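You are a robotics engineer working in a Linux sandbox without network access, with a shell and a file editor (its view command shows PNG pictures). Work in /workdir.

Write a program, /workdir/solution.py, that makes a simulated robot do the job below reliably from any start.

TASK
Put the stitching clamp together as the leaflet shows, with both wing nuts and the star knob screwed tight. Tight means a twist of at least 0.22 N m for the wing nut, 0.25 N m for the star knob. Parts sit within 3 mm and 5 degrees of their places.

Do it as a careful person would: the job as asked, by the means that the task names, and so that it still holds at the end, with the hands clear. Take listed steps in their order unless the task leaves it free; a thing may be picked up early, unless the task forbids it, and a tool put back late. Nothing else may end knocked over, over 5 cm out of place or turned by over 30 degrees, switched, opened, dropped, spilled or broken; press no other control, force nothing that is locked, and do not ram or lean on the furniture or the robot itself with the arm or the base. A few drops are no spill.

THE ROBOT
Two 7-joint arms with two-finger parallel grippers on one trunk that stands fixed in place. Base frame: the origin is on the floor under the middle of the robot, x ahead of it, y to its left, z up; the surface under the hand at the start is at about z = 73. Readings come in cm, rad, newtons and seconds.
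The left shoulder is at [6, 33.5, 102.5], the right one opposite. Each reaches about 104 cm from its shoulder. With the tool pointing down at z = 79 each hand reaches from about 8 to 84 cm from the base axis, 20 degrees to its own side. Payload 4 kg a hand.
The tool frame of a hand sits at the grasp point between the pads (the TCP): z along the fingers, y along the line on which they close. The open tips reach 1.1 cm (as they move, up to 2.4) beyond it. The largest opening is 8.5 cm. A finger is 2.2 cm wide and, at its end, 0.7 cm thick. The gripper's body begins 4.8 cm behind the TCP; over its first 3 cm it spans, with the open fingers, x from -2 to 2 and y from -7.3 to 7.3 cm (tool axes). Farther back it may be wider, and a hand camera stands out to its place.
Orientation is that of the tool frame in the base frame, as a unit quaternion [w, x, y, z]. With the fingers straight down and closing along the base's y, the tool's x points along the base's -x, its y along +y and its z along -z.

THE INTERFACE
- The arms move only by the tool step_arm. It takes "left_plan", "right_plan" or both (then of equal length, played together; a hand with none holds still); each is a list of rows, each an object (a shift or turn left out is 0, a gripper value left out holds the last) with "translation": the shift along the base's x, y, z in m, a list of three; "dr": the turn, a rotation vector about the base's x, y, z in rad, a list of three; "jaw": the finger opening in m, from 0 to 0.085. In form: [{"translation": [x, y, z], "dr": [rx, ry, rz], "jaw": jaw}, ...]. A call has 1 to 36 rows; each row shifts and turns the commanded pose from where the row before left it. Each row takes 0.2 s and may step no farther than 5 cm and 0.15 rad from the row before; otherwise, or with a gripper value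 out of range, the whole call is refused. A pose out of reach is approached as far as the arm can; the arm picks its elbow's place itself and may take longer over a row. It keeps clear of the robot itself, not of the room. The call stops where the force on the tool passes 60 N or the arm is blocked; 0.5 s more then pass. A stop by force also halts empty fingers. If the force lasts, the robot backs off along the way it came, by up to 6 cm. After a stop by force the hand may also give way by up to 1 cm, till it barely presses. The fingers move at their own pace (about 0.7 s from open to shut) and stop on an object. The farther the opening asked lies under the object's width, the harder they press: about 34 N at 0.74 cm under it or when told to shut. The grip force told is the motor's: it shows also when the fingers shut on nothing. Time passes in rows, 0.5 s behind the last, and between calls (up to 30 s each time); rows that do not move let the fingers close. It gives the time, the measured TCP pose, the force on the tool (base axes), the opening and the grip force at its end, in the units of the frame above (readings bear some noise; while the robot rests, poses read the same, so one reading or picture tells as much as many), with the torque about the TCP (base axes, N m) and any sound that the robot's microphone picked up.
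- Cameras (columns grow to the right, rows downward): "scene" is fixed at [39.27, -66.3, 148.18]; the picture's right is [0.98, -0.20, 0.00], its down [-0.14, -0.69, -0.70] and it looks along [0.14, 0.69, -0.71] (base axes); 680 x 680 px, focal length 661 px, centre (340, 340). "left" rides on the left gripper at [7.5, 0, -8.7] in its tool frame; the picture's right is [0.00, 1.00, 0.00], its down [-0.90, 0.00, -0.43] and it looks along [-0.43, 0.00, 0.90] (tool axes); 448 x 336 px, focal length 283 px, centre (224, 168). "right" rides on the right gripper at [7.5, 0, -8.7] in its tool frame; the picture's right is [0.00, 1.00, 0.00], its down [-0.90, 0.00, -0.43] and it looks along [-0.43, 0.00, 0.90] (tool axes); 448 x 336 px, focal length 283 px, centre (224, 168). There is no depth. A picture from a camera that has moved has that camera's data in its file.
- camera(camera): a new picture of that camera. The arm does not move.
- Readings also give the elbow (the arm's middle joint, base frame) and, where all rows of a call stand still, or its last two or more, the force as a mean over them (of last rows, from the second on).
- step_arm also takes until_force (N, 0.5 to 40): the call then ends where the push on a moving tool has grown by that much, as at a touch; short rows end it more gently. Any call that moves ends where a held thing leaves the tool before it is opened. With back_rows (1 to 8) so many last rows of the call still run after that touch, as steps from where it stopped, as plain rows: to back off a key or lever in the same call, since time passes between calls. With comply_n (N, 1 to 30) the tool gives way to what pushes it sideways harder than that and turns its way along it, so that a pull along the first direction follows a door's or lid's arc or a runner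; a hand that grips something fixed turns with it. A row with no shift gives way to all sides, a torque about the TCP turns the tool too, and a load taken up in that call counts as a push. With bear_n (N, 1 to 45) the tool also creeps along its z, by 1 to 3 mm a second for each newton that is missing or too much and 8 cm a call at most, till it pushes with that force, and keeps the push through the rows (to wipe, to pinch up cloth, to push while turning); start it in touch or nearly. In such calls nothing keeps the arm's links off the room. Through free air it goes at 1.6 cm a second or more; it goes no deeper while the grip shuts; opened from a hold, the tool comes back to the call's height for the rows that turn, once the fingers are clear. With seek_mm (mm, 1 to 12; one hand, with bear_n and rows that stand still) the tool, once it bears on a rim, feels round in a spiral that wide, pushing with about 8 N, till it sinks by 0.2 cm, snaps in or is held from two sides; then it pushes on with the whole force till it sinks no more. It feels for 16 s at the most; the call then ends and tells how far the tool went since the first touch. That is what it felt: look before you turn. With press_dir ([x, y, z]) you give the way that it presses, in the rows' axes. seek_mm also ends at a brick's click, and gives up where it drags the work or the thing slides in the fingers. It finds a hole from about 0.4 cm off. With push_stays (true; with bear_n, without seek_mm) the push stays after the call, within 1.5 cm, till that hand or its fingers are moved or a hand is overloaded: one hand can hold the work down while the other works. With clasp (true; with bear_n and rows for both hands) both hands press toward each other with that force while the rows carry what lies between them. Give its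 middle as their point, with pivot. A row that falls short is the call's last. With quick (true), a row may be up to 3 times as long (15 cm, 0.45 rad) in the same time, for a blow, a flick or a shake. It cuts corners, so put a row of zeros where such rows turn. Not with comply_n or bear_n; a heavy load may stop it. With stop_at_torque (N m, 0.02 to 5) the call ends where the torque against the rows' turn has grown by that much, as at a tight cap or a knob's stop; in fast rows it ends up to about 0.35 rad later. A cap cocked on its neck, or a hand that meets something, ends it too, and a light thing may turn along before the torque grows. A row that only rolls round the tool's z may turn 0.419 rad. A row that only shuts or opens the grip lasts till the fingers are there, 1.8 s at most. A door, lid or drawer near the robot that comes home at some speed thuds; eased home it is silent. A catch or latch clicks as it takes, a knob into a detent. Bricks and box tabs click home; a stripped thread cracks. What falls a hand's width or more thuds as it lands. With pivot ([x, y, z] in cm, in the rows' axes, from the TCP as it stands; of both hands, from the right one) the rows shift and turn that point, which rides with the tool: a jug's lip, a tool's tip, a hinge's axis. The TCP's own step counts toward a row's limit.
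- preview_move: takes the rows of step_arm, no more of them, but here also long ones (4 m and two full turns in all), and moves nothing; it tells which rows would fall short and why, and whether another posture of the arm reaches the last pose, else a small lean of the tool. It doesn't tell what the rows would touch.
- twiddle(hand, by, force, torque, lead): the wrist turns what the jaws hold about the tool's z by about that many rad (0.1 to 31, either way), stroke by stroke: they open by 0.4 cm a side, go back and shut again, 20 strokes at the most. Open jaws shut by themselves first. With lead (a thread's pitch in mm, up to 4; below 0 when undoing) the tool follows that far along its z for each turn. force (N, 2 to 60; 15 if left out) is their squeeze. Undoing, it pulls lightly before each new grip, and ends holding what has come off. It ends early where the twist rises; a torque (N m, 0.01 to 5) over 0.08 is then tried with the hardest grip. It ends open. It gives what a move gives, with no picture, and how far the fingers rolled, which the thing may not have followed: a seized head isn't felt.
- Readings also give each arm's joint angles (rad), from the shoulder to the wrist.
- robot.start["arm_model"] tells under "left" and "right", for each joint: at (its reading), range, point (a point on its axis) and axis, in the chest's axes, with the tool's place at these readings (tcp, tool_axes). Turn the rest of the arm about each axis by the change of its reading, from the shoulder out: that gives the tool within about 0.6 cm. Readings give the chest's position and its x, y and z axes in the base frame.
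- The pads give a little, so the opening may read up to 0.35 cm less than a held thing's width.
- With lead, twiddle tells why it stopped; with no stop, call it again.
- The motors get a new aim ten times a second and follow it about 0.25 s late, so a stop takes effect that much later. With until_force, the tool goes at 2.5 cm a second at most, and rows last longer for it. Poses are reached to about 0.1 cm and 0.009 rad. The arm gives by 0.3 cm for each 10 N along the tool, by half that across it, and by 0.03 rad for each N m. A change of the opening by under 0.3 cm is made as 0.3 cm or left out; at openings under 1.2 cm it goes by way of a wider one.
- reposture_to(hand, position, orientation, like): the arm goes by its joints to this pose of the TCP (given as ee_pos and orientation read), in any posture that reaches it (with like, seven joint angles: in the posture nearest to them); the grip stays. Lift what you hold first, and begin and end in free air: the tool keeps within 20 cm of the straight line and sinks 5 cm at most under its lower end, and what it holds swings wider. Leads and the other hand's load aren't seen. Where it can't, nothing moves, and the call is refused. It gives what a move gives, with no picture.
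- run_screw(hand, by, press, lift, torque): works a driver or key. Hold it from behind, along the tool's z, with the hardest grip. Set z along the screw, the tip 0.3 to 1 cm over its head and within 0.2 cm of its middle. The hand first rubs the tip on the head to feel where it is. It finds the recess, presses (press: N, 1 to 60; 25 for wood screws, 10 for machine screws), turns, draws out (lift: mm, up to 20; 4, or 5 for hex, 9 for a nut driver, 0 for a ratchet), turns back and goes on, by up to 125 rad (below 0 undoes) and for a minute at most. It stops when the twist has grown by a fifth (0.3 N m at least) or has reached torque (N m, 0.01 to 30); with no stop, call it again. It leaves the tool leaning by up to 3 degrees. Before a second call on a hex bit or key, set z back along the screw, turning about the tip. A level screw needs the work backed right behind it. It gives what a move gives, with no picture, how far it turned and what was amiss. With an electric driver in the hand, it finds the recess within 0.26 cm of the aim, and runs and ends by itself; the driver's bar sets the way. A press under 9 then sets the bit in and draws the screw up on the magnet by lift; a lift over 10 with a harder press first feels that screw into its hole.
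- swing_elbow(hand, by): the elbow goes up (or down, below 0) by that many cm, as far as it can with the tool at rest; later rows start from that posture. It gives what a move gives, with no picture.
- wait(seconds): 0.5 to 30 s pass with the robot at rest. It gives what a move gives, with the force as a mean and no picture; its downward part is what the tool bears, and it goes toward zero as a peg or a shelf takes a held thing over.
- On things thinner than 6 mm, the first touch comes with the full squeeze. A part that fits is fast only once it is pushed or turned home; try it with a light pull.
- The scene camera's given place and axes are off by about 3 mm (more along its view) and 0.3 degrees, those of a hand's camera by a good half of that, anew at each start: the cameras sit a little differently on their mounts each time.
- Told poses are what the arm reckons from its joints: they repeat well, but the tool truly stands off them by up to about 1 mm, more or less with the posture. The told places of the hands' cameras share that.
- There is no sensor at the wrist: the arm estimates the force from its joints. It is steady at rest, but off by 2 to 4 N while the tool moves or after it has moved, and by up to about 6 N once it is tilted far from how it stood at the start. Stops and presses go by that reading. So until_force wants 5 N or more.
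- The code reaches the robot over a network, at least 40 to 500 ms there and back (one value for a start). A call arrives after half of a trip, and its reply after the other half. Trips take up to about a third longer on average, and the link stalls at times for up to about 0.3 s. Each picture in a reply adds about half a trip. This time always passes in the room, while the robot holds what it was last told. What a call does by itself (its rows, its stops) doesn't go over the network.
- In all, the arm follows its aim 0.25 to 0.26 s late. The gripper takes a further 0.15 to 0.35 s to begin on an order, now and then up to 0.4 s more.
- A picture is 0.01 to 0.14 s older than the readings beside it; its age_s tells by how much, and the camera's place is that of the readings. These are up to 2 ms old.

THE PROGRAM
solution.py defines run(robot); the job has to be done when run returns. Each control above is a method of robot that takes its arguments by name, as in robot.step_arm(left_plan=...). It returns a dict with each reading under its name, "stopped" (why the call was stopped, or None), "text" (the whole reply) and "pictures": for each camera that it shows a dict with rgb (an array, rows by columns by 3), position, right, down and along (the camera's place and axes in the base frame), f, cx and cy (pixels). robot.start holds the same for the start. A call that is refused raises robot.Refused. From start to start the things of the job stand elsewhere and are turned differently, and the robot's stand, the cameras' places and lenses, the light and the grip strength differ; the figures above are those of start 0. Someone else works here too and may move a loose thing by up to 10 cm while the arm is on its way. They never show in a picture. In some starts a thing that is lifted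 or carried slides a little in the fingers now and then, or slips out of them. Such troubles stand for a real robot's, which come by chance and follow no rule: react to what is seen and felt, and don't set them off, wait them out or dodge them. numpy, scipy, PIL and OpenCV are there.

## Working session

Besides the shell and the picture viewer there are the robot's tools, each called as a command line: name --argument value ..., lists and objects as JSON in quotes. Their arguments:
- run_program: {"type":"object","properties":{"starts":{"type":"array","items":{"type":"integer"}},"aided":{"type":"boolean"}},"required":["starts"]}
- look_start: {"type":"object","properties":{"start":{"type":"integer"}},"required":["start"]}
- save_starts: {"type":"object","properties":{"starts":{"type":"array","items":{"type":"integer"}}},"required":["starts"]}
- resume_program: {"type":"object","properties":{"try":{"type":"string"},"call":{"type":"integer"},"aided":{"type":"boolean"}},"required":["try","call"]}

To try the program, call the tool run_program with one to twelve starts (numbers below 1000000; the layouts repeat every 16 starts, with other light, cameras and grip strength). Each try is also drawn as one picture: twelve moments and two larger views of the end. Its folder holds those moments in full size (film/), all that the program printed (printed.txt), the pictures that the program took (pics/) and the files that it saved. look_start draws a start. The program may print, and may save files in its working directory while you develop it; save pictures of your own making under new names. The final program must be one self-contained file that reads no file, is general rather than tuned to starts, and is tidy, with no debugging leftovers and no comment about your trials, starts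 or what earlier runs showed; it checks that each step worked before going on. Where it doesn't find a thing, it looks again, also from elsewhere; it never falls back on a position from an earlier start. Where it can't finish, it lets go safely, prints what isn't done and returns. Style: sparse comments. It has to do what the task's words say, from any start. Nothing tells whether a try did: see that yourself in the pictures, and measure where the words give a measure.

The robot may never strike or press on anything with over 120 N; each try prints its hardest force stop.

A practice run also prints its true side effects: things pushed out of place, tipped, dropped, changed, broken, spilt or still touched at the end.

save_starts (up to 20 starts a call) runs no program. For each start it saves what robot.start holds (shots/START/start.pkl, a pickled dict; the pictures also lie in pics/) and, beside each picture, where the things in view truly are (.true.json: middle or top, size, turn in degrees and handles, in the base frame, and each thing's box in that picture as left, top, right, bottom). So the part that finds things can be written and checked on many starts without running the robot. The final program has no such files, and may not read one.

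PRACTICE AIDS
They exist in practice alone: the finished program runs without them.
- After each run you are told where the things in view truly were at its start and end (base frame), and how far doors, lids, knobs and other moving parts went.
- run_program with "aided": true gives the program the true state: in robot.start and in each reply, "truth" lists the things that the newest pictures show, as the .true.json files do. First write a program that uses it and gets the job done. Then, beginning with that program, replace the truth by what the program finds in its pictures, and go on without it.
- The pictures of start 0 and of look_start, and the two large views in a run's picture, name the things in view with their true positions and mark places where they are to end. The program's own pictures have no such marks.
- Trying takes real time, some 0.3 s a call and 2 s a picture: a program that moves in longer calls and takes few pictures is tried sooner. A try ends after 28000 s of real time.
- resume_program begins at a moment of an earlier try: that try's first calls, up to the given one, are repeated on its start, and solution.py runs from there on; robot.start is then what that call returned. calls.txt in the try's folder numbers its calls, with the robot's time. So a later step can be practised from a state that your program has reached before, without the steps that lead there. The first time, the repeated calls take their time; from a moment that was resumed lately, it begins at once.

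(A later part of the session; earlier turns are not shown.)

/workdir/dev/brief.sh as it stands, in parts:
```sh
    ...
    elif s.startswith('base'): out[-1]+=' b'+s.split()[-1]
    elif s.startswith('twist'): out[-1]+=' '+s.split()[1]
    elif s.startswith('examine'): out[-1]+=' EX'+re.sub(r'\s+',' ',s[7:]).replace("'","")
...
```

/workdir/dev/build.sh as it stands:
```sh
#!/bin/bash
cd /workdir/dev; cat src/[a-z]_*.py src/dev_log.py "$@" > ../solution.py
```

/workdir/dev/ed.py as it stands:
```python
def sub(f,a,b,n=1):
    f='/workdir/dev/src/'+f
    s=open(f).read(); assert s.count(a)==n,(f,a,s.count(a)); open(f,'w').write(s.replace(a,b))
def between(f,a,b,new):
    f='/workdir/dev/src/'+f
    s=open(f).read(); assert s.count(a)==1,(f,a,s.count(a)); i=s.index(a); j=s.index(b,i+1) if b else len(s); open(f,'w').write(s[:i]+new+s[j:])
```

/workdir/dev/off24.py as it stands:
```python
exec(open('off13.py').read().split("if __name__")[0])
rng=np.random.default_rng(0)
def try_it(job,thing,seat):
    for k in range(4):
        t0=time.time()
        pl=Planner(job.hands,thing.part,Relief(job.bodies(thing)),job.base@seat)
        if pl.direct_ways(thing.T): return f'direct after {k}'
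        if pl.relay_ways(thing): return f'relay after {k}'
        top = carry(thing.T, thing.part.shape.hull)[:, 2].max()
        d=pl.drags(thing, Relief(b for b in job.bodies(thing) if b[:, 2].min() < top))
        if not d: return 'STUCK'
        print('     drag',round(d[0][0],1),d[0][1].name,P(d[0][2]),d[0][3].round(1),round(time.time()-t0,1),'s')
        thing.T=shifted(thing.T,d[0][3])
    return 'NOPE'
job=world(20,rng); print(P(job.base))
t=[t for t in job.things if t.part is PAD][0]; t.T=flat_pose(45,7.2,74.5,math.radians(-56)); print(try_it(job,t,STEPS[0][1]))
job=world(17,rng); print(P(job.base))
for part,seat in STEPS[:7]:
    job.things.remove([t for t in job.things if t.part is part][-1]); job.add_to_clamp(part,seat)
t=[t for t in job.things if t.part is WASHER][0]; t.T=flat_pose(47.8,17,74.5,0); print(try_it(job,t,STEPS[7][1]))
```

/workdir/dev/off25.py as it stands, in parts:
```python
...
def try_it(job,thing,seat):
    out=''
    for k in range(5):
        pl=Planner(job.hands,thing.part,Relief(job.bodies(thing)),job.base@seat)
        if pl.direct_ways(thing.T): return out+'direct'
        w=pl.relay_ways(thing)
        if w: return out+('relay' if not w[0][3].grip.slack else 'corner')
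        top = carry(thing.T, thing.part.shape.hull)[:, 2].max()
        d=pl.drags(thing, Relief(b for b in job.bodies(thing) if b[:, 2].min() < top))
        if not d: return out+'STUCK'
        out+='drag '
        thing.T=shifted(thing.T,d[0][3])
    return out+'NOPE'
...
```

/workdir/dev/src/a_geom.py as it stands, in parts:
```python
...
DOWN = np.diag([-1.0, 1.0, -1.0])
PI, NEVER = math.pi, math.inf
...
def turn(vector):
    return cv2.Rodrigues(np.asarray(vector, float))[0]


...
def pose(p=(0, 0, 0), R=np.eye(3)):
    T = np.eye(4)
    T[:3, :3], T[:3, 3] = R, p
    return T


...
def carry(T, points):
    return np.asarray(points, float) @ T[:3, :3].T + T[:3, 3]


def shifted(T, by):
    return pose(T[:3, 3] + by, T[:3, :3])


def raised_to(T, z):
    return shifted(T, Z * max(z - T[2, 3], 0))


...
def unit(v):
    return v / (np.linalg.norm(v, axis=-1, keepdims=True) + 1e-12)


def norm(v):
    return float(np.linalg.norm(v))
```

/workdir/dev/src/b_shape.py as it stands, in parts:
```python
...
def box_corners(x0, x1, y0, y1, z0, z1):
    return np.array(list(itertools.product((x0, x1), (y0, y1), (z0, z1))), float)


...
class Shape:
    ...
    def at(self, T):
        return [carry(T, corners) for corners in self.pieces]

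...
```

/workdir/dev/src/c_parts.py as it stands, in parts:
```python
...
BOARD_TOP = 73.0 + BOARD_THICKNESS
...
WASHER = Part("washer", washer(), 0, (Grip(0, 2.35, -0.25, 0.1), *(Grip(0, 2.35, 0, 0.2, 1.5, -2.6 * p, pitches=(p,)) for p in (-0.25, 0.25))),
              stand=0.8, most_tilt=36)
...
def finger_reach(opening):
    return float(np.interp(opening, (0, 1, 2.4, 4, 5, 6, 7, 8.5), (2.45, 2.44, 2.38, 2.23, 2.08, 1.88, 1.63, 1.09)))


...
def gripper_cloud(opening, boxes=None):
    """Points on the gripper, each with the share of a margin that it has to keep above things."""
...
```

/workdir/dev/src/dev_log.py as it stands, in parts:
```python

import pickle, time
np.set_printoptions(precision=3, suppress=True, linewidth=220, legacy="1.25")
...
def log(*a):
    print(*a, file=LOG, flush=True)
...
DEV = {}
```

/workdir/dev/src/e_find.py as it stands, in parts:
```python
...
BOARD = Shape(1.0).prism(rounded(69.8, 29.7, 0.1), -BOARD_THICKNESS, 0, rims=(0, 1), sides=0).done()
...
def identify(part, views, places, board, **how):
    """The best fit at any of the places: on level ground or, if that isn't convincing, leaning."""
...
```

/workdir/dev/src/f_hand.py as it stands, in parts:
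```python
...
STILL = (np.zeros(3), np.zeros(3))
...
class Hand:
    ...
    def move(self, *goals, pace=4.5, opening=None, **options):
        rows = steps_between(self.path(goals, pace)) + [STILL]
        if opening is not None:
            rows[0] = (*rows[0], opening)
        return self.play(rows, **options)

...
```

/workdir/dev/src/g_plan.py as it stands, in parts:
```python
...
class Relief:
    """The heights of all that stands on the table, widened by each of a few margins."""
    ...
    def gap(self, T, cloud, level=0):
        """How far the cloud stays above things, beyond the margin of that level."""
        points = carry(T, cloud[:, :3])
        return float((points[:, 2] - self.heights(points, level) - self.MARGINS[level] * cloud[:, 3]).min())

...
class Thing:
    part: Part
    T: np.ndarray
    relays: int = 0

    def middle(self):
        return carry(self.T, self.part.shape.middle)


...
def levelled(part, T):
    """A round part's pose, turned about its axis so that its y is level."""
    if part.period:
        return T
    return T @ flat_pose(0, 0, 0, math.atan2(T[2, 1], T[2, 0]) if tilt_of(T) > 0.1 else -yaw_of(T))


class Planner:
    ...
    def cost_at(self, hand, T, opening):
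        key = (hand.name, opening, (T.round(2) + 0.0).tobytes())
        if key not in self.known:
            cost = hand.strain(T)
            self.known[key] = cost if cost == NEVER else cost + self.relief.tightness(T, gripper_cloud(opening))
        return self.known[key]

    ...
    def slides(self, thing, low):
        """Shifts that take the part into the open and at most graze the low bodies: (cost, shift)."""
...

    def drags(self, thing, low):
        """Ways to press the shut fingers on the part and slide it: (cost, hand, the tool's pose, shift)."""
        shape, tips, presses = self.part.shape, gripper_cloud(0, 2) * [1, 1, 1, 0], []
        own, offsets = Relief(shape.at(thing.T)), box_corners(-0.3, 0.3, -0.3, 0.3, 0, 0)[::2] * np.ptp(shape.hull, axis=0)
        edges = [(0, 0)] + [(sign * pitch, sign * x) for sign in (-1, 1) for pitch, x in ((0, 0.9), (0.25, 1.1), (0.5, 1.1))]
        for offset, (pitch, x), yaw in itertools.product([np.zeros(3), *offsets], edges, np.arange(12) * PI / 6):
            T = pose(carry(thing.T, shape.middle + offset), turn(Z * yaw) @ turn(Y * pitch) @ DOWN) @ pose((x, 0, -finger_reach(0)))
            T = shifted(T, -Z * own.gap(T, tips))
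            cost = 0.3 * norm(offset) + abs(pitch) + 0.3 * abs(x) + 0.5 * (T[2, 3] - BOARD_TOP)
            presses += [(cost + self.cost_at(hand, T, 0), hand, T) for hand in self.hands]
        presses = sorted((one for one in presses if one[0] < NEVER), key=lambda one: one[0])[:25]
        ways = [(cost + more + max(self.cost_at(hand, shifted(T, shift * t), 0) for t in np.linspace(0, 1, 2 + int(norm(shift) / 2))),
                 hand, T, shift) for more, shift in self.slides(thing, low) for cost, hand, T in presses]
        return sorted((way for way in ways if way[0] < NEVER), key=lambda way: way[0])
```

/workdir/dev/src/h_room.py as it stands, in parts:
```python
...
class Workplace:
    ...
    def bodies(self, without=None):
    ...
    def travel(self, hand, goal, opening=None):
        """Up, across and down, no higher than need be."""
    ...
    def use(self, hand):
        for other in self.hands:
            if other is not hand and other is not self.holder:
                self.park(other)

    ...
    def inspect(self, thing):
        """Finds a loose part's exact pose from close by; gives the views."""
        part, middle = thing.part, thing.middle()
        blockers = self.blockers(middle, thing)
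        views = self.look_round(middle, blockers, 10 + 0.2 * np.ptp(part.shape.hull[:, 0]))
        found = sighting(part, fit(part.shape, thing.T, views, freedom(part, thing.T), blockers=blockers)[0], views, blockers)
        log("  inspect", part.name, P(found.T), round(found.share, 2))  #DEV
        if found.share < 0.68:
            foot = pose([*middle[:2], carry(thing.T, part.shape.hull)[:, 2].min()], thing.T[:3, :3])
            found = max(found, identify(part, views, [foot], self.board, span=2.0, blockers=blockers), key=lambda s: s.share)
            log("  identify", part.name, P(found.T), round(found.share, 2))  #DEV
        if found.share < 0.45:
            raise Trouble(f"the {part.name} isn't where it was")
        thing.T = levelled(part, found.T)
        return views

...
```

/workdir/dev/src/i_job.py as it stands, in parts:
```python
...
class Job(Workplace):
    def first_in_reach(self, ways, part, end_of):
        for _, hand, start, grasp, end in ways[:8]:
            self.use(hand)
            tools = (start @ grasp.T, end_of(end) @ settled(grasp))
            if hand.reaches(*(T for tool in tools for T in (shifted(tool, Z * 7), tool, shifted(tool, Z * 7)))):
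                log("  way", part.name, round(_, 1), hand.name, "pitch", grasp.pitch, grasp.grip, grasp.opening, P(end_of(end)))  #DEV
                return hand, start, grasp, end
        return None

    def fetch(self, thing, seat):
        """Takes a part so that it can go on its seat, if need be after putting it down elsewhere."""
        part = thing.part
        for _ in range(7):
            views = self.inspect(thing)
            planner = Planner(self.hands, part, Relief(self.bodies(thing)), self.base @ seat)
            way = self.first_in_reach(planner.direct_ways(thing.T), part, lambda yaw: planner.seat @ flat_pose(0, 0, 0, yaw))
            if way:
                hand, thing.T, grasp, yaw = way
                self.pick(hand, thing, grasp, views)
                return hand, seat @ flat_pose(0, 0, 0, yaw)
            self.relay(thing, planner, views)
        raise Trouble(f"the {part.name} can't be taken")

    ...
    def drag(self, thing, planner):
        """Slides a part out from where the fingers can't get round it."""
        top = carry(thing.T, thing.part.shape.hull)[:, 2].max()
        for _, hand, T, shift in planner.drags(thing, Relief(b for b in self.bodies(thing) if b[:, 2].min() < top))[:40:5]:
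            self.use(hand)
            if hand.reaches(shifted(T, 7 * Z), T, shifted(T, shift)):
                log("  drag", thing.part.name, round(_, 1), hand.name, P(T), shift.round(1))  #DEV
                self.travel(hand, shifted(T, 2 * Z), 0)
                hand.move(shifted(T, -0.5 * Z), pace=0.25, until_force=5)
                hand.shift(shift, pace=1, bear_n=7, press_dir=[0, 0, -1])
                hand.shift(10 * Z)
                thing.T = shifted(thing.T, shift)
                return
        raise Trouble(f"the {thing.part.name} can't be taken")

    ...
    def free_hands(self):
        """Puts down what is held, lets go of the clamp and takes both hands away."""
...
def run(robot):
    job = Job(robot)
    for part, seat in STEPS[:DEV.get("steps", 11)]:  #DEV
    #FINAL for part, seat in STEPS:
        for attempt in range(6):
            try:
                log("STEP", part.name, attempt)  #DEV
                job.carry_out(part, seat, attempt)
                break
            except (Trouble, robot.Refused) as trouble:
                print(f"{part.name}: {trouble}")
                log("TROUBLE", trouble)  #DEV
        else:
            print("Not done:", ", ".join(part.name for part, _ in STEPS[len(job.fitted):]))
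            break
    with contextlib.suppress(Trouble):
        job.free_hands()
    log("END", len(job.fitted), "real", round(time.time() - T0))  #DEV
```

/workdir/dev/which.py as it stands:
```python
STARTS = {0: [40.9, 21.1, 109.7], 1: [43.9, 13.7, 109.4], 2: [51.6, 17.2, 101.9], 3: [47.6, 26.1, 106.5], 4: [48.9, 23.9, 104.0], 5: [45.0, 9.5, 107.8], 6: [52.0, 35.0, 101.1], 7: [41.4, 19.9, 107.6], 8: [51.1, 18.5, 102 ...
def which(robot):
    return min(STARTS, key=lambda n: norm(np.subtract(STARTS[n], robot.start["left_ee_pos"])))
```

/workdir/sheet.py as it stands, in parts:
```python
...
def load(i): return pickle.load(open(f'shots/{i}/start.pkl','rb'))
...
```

run_program --starts '[4,7,9]'

```text
start 4: the program ran to its end; ended at 153 s after 89 calls; force stops 0; side effects: none; picture: runs/019_start4/film.png
truly, at the start (base frame, cm): bolted clamp jaw middle [51.4, 6.3, 78.6], turned -91.0 degrees; spacer block middle [59.9, 34.2, 76.0], turned -76.0 degrees; leather shim middle [47.3, 33.1, 75.5], turned -91.0 degrees; jaw pad middle [38.3, 33.3, 75.5], turned -91.0 degrees; clamp spring middle [33.4, -22.8, 76.2], turned -3.0 degrees; drilled clamp jaw middle [40.4, 6.8, 77.0], turned -91.0 degrees; clamp washer middle [37.5, -15.2, 75.4], turned -91.0 degrees; clamp washer middle [37.4, -20.7, 75.4], turned -91.0 degrees; wing nut middle [43.1, -25.5, 75.5], turned -18.0 degrees; wing nut middle [32.3, -8.3, 75.5], turned -146.0 degrees; star knob middle [59.3, -5.7, 75.7], turned 109.0 degrees; stitching clamp leaflet middle [77.9, -1.8, 86.3], turned -91.0 degrees; stitching clamp work board middle [47.3, 5.6, 74.9], turned -91.0 degrees
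truly, at the end (base frame, cm): bolted clamp jaw middle [51.4, 6.3, 78.6], turned -91.0 degrees; spacer block middle [59.9, 34.2, 76.0], turned -76.0 degrees; leather shim middle [47.3, 33.1, 75.5], turned -91.0 degrees; jaw pad middle [48.2, -18.7, 74.7], turned -150.0 degrees; clamp spring middle [33.4, -22.8, 76.2], turned -3.0 degrees; drilled clamp jaw middle [40.4, 6.8, 77.0], turned -91.0 degrees; clamp washer middle [37.5, -15.2, 75.4], turned -91.0 degrees; clamp washer middle [37.4, -20.7, 75.4], turned -91.0 degrees; clamp washer middle [37.3, -26.2, 75.4], turned -91.0 degrees; wing nut middle [43.1, -25.5, 75.5], turned -18.0 degrees; wing nut middle [33.6, -9.5, 75.3], turned -119.0 degrees; star knob middle [59.3, -5.7, 75.7], turned 109.0 degrees; stitching clamp work board middle [47.3, 5.6, 74.9], turned -91.0 degrees; stitching clamp leaflet middle [77.9, -1.8, 86.3], turned -91.0 degrees

start 7: the program ran to its end; ended at 170 s after 88 calls; force stops 0; side effects: none; picture: runs/019_start7/film.png
truly, at the start (base frame, cm): bolted clamp jaw middle [50.7, 4.6, 78.6], turned -89.0 degrees; spacer block middle [58.9, 38.2, 76.0], turned -109.0 degrees; leather shim middle [45.8, 31.3, 75.5], turned -89.0 degrees; jaw pad middle [36.8, 31.1, 75.5], turned -89.0 degrees; clamp spring middle [51.1, -28.6, 76.2], turned 14.0 degrees; drilled clamp jaw middle [39.7, 4.7, 77.0], turned -89.0 degrees; clamp washer middle [37.6, -17.4, 75.4], turned -89.0 degrees; clamp washer middle [37.7, -22.9, 75.4], turned -89.0 degrees; clamp washer middle [37.8, -28.4, 75.4], turned -89.0 degrees; wing nut middle [53.0, -20.2, 75.5], turned 42.0 degrees; wing nut middle [58.4, -4.9, 75.5], turned -28.0 degrees; star knob middle [57.9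, -13.7, 75.7], turned 26.0 degrees; stitching clamp work board middle [46.7, 3.8, 74.9], turned -89.0 degrees; stitching clamp leaflet middle [75.9, 6.2, 86.3], turned -88.0 degrees
truly, at the end (base frame, cm): bolted clamp jaw middle [50.7, 4.6, 78.6], turned -89.0 degrees; spacer block middle [58.3, 36.6, 76.0], turned -110.0 degrees; leather shim middle [45.8, 31.3, 75.5], turned -89.0 degrees; jaw pad middle [36.8, 31.1, 75.5], turned -89.0 degrees; clamp spring middle [51.1, -28.6, 76.2], turned 14.0 degrees; drilled clamp jaw middle [39.7, 4.7, 77.0], turned -89.0 degrees; clamp washer middle [37.6, -17.4, 75.4], turned -89.0 degrees; clamp washer middle [44.8, -25.1, 74.6], turned 147.0 degrees; clamp washer middle [37.8, -28.4, 75.4], turned -89.0 degrees; wing nut middle [53.0, -20.2, 75.5], turned 42.0 degrees; wing nut middle [58.4, -4.9, 75.5], turned -28.0 degrees; star knob middle [57.9, -13.7, 75.7], turned 26.0 degrees; stitching clamp work board middle [46.7, 3.8, 74.9], turned -89.0 degrees; stitching clamp leaflet middle [75.9, 6.2, 86.3], turned -88.0 degrees

start 9: the program ran to its end; ended at 164 s after 87 calls; force stops 0; side effects: none; picture: runs/019_start9/film.png
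truly, at the start (base frame, cm): bolted clamp jaw middle [44.3, -8.6, 78.6], turned 85.0 degrees; spacer block middle [49.8, 23.4, 76.0], turned 14.0 degrees; leather shim middle [37.0, 17.1, 75.5], turned -90.0 degrees; jaw pad middle [28.0, 17.1, 75.5], turned -90.0 degrees; clamp spring middle [50.4, -42.6, 76.2], turned -159.0 degrees; drilled clamp jaw middle [30.5, -9.4, 77.0], turned -90.0 degrees; clamp washer middle [28.0, -31.4, 75.4], turned -90.0 degrees; clamp washer middle [28.0, -36.9, 75.4], turned -90.0 degrees; clamp washer middle [28.0, -42.4, 75.4], turned -90.0 degrees; wing nut middle [32.5, -34.8, 75.5], turned -175.0 degrees; wing nut middle [44.9, -29.5, 75.5], turned 176.0 degrees; star knob middle [34.2, -40.4, 75.7], turned -28.0 degrees; stitching clamp work board middle [37.5, -10.4, 74.9], turned -90.0 degrees; stitching clamp leaflet middle [64.5, -21.5, 86.3], turned -91.0 degrees
truly, at the end (base frame, cm): bolted clamp jaw middle [44.3, -8.6, 78.6], turned 85.0 degrees; spacer block middle [49.8, 23.4, 76.0], turned 14.0 degrees; leather shim middle [42.7, -39.4, 74.7], turned 121.0 degrees; jaw pad middle [28.0, 17.1, 75.5], turned -90.0 degrees; clamp spring middle [49.6, -40.4, 75.2], turned -159.0 degrees; drilled clamp jaw middle [30.5, -9.4, 77.0], turned -90.0 degrees; clamp washer middle [28.0, -31.4, 75.4], turned -90.0 degrees; clamp washer middle [28.0, -36.9, 75.4], turned -90.0 degrees; clamp washer middle [28.0, -42.4, 75.4], turned -90.0 degrees; wing nut middle [32.5, -34.8, 75.5], turned -175.0 degrees; wing nut middle [44.9, -29.5, 75.5], turned 176.0 degrees; star knob middle [34.2, -40.4, 75.7], turned -28.0 degrees; stitching clamp leaflet middle [64.5, -21.5, 86.3], turned -91.0 degrees; stitching clamp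 work board middle [37.5, -10.4, 74.9], turned -90.0 degrees
```

```bash
cd /workdir; for n in 4 7 9; do grep -h -A4 "  drag " runs/019_start$n/log.txt | cut -c1-260; grep -h "RESULT\|TROUBLE\|END" runs/019_start$n/log.txt; done
```

```text
  drag jaw pad -0.8 right [45.94 -17.59 77.36 y-60.0 t180.0] [ 2.8 -1.   0. ]
      99.5 r n17 [ 45.84 -17.58  79.33] e[-0.1   0.01 -0.03] roll -1.43/-1.42 q6 0.60/0.61 ez136 w0.0 16.3 F[0.1 0.8 1.1] Tz-0.18   
      102.0 r n11 [ 45.87 -17.63  77.36] e[-0.07 -0.04  0.5 ] roll -1.43/-1.42 q6 0.55/0.55 ez135 w0.0 10.1 F[ 0.5 -0.2  2.2] Tz0.03 {'until_force': 5} stopped in row 10 (right hand): the force on the tool changed by as much as 
      103.4 r n4 [ 48.8  -18.61  77.33] e[ 0.11  0.05 -0.03] roll -1.38/-1.38 q6 0.60/0.60 ez134 w0.0 9.9 F[-2.   0.7  6.3] Tz-0.01 {'bear_n': 7, 'press_dir': [0, 0, -1]}  
      104.7 r n4 [ 48.74 -18.62  87.12] e[ 0.05  0.04 -0.24] roll -1.37/-1.38 q6 0.85/0.86 ez139 w0.0 16.1 F[ 1.3 -0.8  0.8] Tz-0.17   
--
  drag jaw pad -0.2 right [47.33 -17.78 77.55 y30.0 t165.7] [ 2.3 -1.9  0. ]
      117.2 r n9 [ 47.35 -17.7   79.3 ] e[ 0.02  0.08 -0.25] roll -0.42/0.30 q6 0.24/0.21 ez137 w0.0 16.3 F[0.4 1.  1.8] Tz0.03   
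      119.5 r n11 [ 47.41 -17.75  77.55] e[0.08 0.03 0.5 ] roll -0.45/0.30 q6 0.18/0.16 ez136 w0.0 9.7 F[1.4 0.2 1.2] Tz-0.07 {'until_force': 5} stopped in row 9 (right hand): the force on the tool changed by as much as  
      120.9 r n4 [ 49.65 -19.56  77.55] e[-0.06  0.12  0.  ] roll -0.37/0.41 q6 0.23/0.20 ez135 w0.0 9.3 F[-1.3  0.   5.3] Tz-0.1 {'bear_n': 7, 'press_dir': [0, 0, -1]}  
      122.2 r n4 [ 49.72 -19.63  87.32] e[ 0.01  0.05 -0.23] roll -0.20/0.37 q6 0.53/0.49 ez139 w0.0 15.9 F[ 0.7 -1.3  0.1] Tz-0.2   
--
  drag wing nut 2.8 right [32.31 -8.29 78.94 y-30.0 t180.0] [ 2.3 -1.9  0. ]
      142.0 r n5 [32.28 -8.28 80.64] e[-0.03  0.01 -0.3 ] roll -0.85/-1.28 q6 0.55/0.52 ez138 w0.0 15.7 F[-0.2  0.9  2.3] Tz-0.22   
      144.8 r n11 [32.29 -8.24 78.28] e[-0.02  0.05 -0.16] roll -0.81/-1.28 q6 0.48/0.44 ez137 w0.0 9.8 F[-0.2  1.1  3.4] Tz-0.09 {'until_force': 5}  
      146.1 r n4 [ 34.59 -10.23  77.98] e[-0.02 -0.02 -0.46] roll -0.73/-1.20 q6 0.48/0.44 ez137 w0.0 16.0 F[ 0.9 -1.  -0.1] Tz-0.18 {'bear_n': 7, 'press_dir': [0, 0, -1]}  
      147.4 r n4 [ 34.59 -10.16  87.95] e[ 0.    0.07 -0.03] roll -0.90/-1.20 q6 0.78/0.76 ez141 w0.0 16.4 F[0.3 0.  0.6] Tz-0.23   
RESULT jaw pad [45.95 -17.59 74.51 y30.1 t0.0] [48.76 -18.61 74.51 y30.1 t0.0] [46.93 -18.01 74.51 y29.7 t0.0]
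RESULT jaw pad [46.93 -18.01 74.51 y29.7 t0.0] [49.23 -19.93 74.51 y29.7 t0.0] [48.13 -18.73 74.51 y30.5 t0.0]
RESULT wing nut [32.31 -8.29 74.50 y33.7 t0.0] [34.61 -10.21 74.50 y33.7 t0.0] [32.66 -8.94 75.36 y60.7 t92.3]
END real 264.56263613700867
  drag washer 0.6 right [44.56 -21.32 77.15 y30.0 t180.0] [-1.  -2.8  0. ]
      100.5 r n10 [ 44.59 -21.32  79.15] e[ 0.03  0.   -0.  ] roll 0.31/0.22 q6 0.55/0.56 ez137 w0.0 34.4 F[-0.5  0.   0. ] Tz0.15   
      103.3 r n11 [ 44.63 -21.36  77.12] e[ 0.07 -0.04  0.47] roll 0.32/0.23 q6 0.49/0.50 ez136 w0.0 33.1 F[0.8 0.4 1.5] Tz0.06 {'until_force': 5} stopped in row 10 (right hand): the force on the tool changed by as much as 
      104.9 r n4 [ 43.64 -24.15  77.08] e[ 0.04  0.03 -0.04] roll 0.38/0.29 q6 0.45/0.46 ez136 w0.0 32.8 F[0.4 2.  5. ] Tz0.0 {'bear_n': 7, 'press_dir': [0, 0, -1]}  
      106.5 r n4 [ 43.59 -24.2   86.82] e[-0.01 -0.02 -0.3 ] roll 0.34/0.29 q6 0.75/0.75 ez141 w0.0 33.7 F[-0.7 -0.5 -0.7] Tz-0.02   
--
  drag washer 1.1 right [44.50 -22.90 77.35 y-0.0 t165.7] [ 1.  -2.8  0. ]
      119.7 r n8 [ 44.46 -22.9   79.12] e[-0.04 -0.   -0.23] roll 0.40/-0.54 q6 0.16/0.16 ez138 w0.0 34.1 F[-0.6 -0.2  0.1] Tz0.09   
      122.4 r n11 [ 44.49 -22.93  77.25] e[-0.01 -0.03  0.4 ] roll 0.42/-0.55 q6 0.08/0.11 ez137 w0.0 32.9 F[ 0.  -0.6  1.5] Tz0.11 {'until_force': 5} stopped in row 10 (right hand): the force on the tool changed by as much as 
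      124.0 r n4 [ 45.48 -25.63  77.25] e[-0.04  0.12  0.  ] roll 0.48/-0.39 q6 0.07/0.09 ez137 w0.0 33.1 F[-0.6  1.6  5. ] Tz-0.08 {'bear_n': 7, 'press_dir': [0, 0, -1]}  
      125.5 r n4 [ 45.55 -25.73  87.06] e[ 0.03  0.02 -0.19] roll 0.25/-0.38 q6 0.45/0.42 ez141 w0.0 32.7 F[ 0.6 -0.6  0.4] Tz0.07   
--
  drag spacer 5.5 left [58.90 38.20 79.94 y-90.0 t180.0] [-3.  -5.2  0. ]
      156.1 l n11 [58.86 38.17 81.89] e[-0.04 -0.03 -0.05] roll -1.06/-1.66 q6 1.09/0.88 ez127 w0.0 34.2 F[ 0.5 -1.6 -0.2] Tz0.23   
      159.0 l n11 [58.89 38.18 79.87] e[-0.01 -0.02  0.43] roll -1.05/-1.66 q6 1.06/0.84 ez126 w0.0 32.5 F[-0.7 -0.3  0.2] Tz0.2 {'until_force': 5} stopped in row 11 (left hand): the force on the tool changed by as much as  
      161.1 l n7 [56.07 32.86 79.87] e[ 0.18 -0.12  0.  ] roll -0.91/-1.56 q6 0.98/0.76 ez128 w0.0 34.6 F[ 2.4 -1.4  6.6] Tz0.14 {'bear_n': 7, 'press_dir': [0, 0, -1]}  
      162.7 l n4 [55.88 32.96 89.49] e[-0.01 -0.02 -0.38] roll -1.02/-1.56 q6 1.18/1.01 ez132 w0.0 34.1 F[ 0.  -0.8  0. ] Tz0.08   
RESULT washer [44.56 -21.32 74.50 y0.0 t0.0] [43.54 -24.14 74.50 y0.0 t0.0] [44.04 -22.90 74.50 y-0.0 t0.0]
RESULT washer [44.04 -22.90 74.50 y-0.0 t0.0] [45.06 -25.72 74.50 y-0.0 t0.0] [44.84 -25.09 74.50 y-0.0 t0.0]
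TROUBLE the spacer isn't where it was
END real 282.34608936309814
  drag shim 3.8 right [42.56 -39.35 77.34 y-120.0 t180.0] [-1.   2.8  0. ]
      106.7 r n12 [ 42.53 -39.41  79.32] e[-0.03 -0.06 -0.02] roll -1.12/-1.93 q6 0.68/0.48 ez135 w0.0 33.5 F[0.6 1.  0.2] Tz-0.08   
      109.5 r n11 [ 42.56 -39.34  77.27] e[-0.    0.01  0.43] roll -1.07/-1.94 q6 0.63/0.41 ez134 w0.0 33.0 F[0.6 0.8 1.1] Tz-0.03 {'until_force': 5} stopped in row 10 (right hand): the force on the tool changed by as much as 
      111.0 r n4 [ 41.72 -36.68  77.26] e[ 0.19 -0.16 -0.01] roll -1.12/-2.01 q6 0.61/0.39 ez134 w0.0 33.5 F[ 0.9 -2.7  5.9] Tz-0.06 {'bear_n': 7, 'press_dir': [0, 0, -1]}  
      112.6 r n4 [ 41.56 -36.58  86.98] e[ 0.03 -0.06 -0.29] roll -1.37/-2.00 q6 0.85/0.71 ez139 w0.0 33.3 F[ 0.6 -0.4 -1. ] Tz-0.05   
--
  drag shim 3.8 right [42.17 -36.72 77.54 y-0.0 t165.7] [ 1.  -2.8  0. ]
      124.5 r n9 [ 42.2  -36.72  79.24] e[ 0.03  0.   -0.3 ] roll -0.20/0.17 q6 0.03/0.03 ez139 w0.0 32.1 F[2.1 1.5 0.6] Tz0.02   
      127.1 r n11 [ 42.19 -36.72  77.49] e[0.02 0.   0.45] roll -0.20/0.17 q6 -0.04/0.05 ez138 w0.0 32.0 F[1.6 0.9 0.4] Tz0.03 {'until_force': 5} stopped in row 9 (right hand): the force on the tool changed by as much as  
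      128.6 r n4 [ 43.27 -39.47  77.46] e[ 0.05  0.07 -0.03] roll -0.16/0.32 q6 0.00/0.05 ez138 w0.0 33.9 F[-0.1  2.8  8.1] Tz0.04 {'bear_n': 7, 'press_dir': [0, 0, -1]}  
      130.2 r n4 [ 43.21 -39.58  87.13] e[-0.01 -0.04 -0.36] roll -0.05/0.29 q6 0.38/0.37 ez142 w0.0 32.4 F[ 1.8 -0.4  0.7] Tz0.02   
--
  drag spring 2.8 right [49.20 -42.54 80.31 y-30.0 t180.0] [-1.7  4.7  0. ]
      150.3 r n5 [ 49.24 -42.6   82.02] e[ 0.04 -0.06 -0.29] roll -0.34/-0.31 q6 0.71/0.70 ez137 w0.0 33.3 F[-0.6  0.5 -0.8] Tz0.0   
      152.9 r n11 [ 49.2  -42.55  80.28] e[-0.   -0.01  0.47] roll -0.35/-0.31 q6 0.66/0.66 ez136 w0.0 33.1 F[1.  0.3 1.4] Tz0.07 {'until_force': 5} stopped in row 9 (right hand): the force on the tool changed by as much as  
      154.8 r n6 [ 47.48 -37.86  79.45] e[-0.01 -0.01 -0.83] roll -0.44/-0.41 q6 0.59/0.59 ez137 w0.0 33.0 F[ 0.8  0.1 -0.3] Tz0.14 {'bear_n': 7, 'press_dir': [0, 0, -1]}  
      156.4 r n4 [ 47.5  -37.83  89.5 ] e[0.02 0.03 0.05] roll -0.43/-0.42 q6 0.88/0.88 ez141 w0.0 32.4 F[0.  0.3 0.3] Tz-0.08   
RESULT shim [42.57 -39.35 74.49 y120.6 t0.1] [41.54 -36.53 74.49 y120.6 t0.1] [41.71 -36.72 74.49 y120.4 t0.1]
RESULT shim [41.71 -36.72 74.49 y120.4 t0.1] [42.74 -39.54 74.49 y120.4 t0.1] [42.72 -39.40 74.49 y120.5 t0.1]
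RESULT spring [50.39 -42.58 74.50 y0.0 t0.0] [48.68 -37.88 74.50 y0.0 t0.0] [49.05 -38.97 74.61 y115.7 t47.7]
END real 275.91737270355225
```

```bash
cd /workdir/dev; export OMP_NUM_THREADS=1 OPENBLAS_NUM_THREADS=1; cat > e_.py <<'E'
from ed import *
between('g_plan.py','    def drags(self, thing, low):',None,'''    def touches(self, points, surface):
        """Ways to set the shut fingertips down on the surface at one of the points: (cost, hand, the tool's pose)."""
        edges = [(0, 0)] + [(sign * pitch, sign * x) for sign in (-1, 1) for pitch, x in ((0, 0.9), (0.25, 1.1), (0.5, 1.1))]
        found = []
        for point, (pitch, x), yaw in itertools.product(points, edges, np.arange(12) * PI / 6):
            T = pose(point, turn(Z * yaw) @ turn(Y * pitch) @ DOWN) @ pose((x, 0, -finger_reach(0)))
            T = shifted(T, -Z * surface.gap(T, gripper_cloud(0, 2) * [1, 1, 1, 0]))
            cost = 0.3 * norm(point - points[0]) + abs(pitch) + 0.3 * abs(x) + 2 * (T[2, 3] - BOARD_TOP)
            found += [(cost + self.cost_at(hand, T, 0), hand, T) for hand in self.hands]
        return sorted((one for one in found if one[0] < NEVER), key=lambda one: one[0])[:20]

    def drags(self, thing, low, ground):
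        """Ways to slide the part with shut fingers, from behind or by pressing on it: (cost, hand, the tool's pose, shift)."""
        shape, middle, ways = self.part.shape, thing.middle(), []
        surface = Relief(shape.at(thing.T) + [shifted_up + Z * 0.04 for shifted_up in ground])
        offsets = box_corners(-0.3, 0.3, -0.3, 0.3, 0, 0)[::2] * np.ptp(shape.hull, axis=0)
        on_top = self.touches([middle, *carry(thing.T, shape.middle + offsets)], surface)
        for more, shift in self.slides(thing, low):
            back = -unit(shift)
            behind = middle + back * (((carry(thing.T, shape.hull) - middle) @ back).max() + 1.3)
            for cost, hand, T in on_top + (self.touches([behind], surface) if self.part is not WASHER else []):
                part_way = shift * min(1, 9 / norm(shift))
                cost += max(self.cost_at(hand, shifted(T, part_way * t), 0) for t in (0.25, 0.5, 0.75, 1))
                ways.append((cost + more, hand, T, part_way))
        return sorted((way for way in ways if way[0] < NEVER), key=lambda way: way[0])
''')
sub('g_plan.py','[shifted_up + Z * 0.04 for shifted_up in ground]','[corners + Z * 0.04 for corners in ground]')
between('i_job.py','        top = carry(thing.T, thing.part.shape.hull)[:, 2].max()','            self.use(hand)','''        top = carry(thing.T, thing.part.shape.hull)[:, 2].max()
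        low = Relief(body for body in self.bodies(thing) if body[:, 2].min() < top)
        for _, hand, T, shift in planner.drags(thing, low, BOARD.at(self.board))[:40:5]:
''')
sub('i_job.py','''                self.travel(hand, shifted(T, 2 * Z), 0)
                hand.move(shifted(T, -0.5 * Z), pace=0.25, until_force=5)
''','''                self.travel(hand, raised_to(shifted(T, Z), top + 3.5), 0)
                hand.move(shifted(T, -0.5 * Z), pace=0.4, until_force=5)
''')
sub('i_job.py','''                thing.T = shifted(thing.T, shift)
''','''                hand.aim, thing.T, thing.doubt = hand.tool, shifted(thing.T, shift / 2), shift / 3
''')
sub('g_plan.py','''    relays: int = 0
''','''    relays: int = 0
    doubt: np.ndarray = None
''')
sub('h_room.py','''            found = max(found, identify(part, views, [foot], self.board, span=2.0, blockers=blockers), key=lambda s: s.share)
''','''            feet = [foot] if thing.doubt is None else [shifted(foot, thing.doubt * k) for k in (-1, 0, 1)]
            found = max(found, identify(part, views, feet, self.board, span=2.0, blockers=blockers), key=lambda s: s.share)
''')
sub('h_room.py','''        thing.T = levelled(part, found.T)
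''','''        thing.T, thing.doubt = levelled(part, found.T), None
''')
sub('i_job.py','for _ in range(7):','for _ in range(9):')
E
python3 e_.py; sed -i 's/if b\[:, 2\].min() < top))/if b[:, 2].min() < top),BOARD.at(job.board))/; s/out+=.drag .$/out+="drag " if d[0][2][2,3]-2.45>74.62+1.1*abs(d[0][2][2,0]) else "push "/' off24.py off25.py; python3 off24.py
(python3 off25.py 1 0 30; python3 off25.py 1 1 25;python3 off25.py 1 3 25) > /tmp/a.txt & (python3 off25.py 1 5 30; python3 off25.py 0 8 25; python3 off25.py 1 2 25) > /tmp/b.txt; wait; cat /tmp/a.txt /tmp/b.txt
```

```text
[51.40 6.30 74.50 y-91.0 t0.0]
relay after 0
[51.90 4.80 74.50 y-91.0 t0.0]
     drag 5.9 left [46.18 17.72 77.15 y-0.0 t180.0] [-3.9  4.6  0. ] 1.7 s
direct after 1
   STUCK [-6.20 -9.97 0.00 y78.8 t0.0] [-7.03 -5.96 0.00 y78.8 t0.0]
   STUCK [-0.19 -11.45 0.00 y104.3 t0.0] [-1.02 -7.44 0.00 y104.3 t0.0]
jaw pad {'direct': 12, 'corner': 12, 'drag direct': 4, 'STUCK': 2}
spacer {'direct': 25}
   STUCK [15.14 3.59 0.68 y-46.7 t90.0] [14.31 7.61 0.68 y-46.7 t90.0]
   STUCK [19.20 2.64 0.68 y147.4 t90.0] [18.47 6.65 0.68 y147.4 t90.0]
spring {'direct': 8, 'relay': 6, 'drag direct': 3, 'push direct': 3, 'push relay': 1, 'STUCK': 2, 'drag push relay': 1, 'push push push push relay': 1}
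washer {'drag direct': 6, 'direct': 24}
wing nut {'relay': 11, 'direct': 9, 'drag relay': 2, 'drag push direct': 1, 'drag direct': 2}
shim {'direct': 19, 'drag direct': 1, 'push direct': 3, 'push push direct': 1, 'drag push direct': 1}
```

```bash
cd /workdir/dev; cat > e_.py <<'E'
from ed import *
sub('i_job.py','''            except (Trouble, robot.Refused) as trouble:
                print(f"{part.name}: {trouble}")
                log("TROUBLE", trouble)  #DEV
''','''            except Exception as trouble:
                print(f"{part.name}: {trouble}")
                log("TROUBLE", trouble, "" if isinstance(trouble, Trouble) else traceback.format_exc())  #DEV
''')
sub('i_job.py','''    job = Job(robot)
''','''    job = Job(robot)
    DEV.get("begin", id)(job)  #DEV
''')
sub('i_job.py','with contextlib.suppress(Trouble):\n        job.free_hands()','with contextlib.suppress(Trouble, robot.Refused):\n        job.free_hands()')
sub('dev_log.py','import pickle, time','import pickle, time, traceback')
E
python3 e_.py
cat > inject.py <<'E'
def begin(job):
    n = which(job.hands[0].robot); drops = set(DROPS.get(n, ())); rng = np.random.default_rng(n + SEED)
    log("START", n, drops)
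    plain = Hand.play
    def play(self, rows, **options):
        k = len(job.fitted)
        if self.load and k in drops and len(rows) > 7 and not options:
            drops.remove(k)
            moving = [i for i, r in enumerate(rows) if norm(r[0][:2]) > 0.5] or [1]
            i = int(rng.choice(moving[len(moving) // 3:]))
            rows = list(rows[:i + 5]) + [STILL] * 8
            rows[i] = (*rows[i][:2], self.opening + 1.0)
            rows[i + 4] = (*rows[i + 4][:2], 0)
            log("  INJECT", self.load.part.name, i)
        return plain(self, rows, **options)
    Hand.play = play
DEV["begin"] = begin
E
cat > p2.py <<'E'
SEED = 0
DROPS = {0: (0,3,6,9), 7: (1,4,5,10), 9: (2,3,7,8), 11: (0,1,5,9), 14: (2,4,6,10), 4: (0,1,2,4), 1: (3,5,8,10)}
E
./build.sh which.py inject.py p2.py; cd ..; python3 -c "import solution" && rm -f log.txt; sed -i "s/elif s.startswith('twist')/elif s.startswith('INJECT'): out[-1]+=' INJECT'\n    elif s.startswith('drag'): out[-1]+=' DRAG'+s[s.rindex('['):]\n    &/" dev/brief.sh
```

```text
(no output)
```

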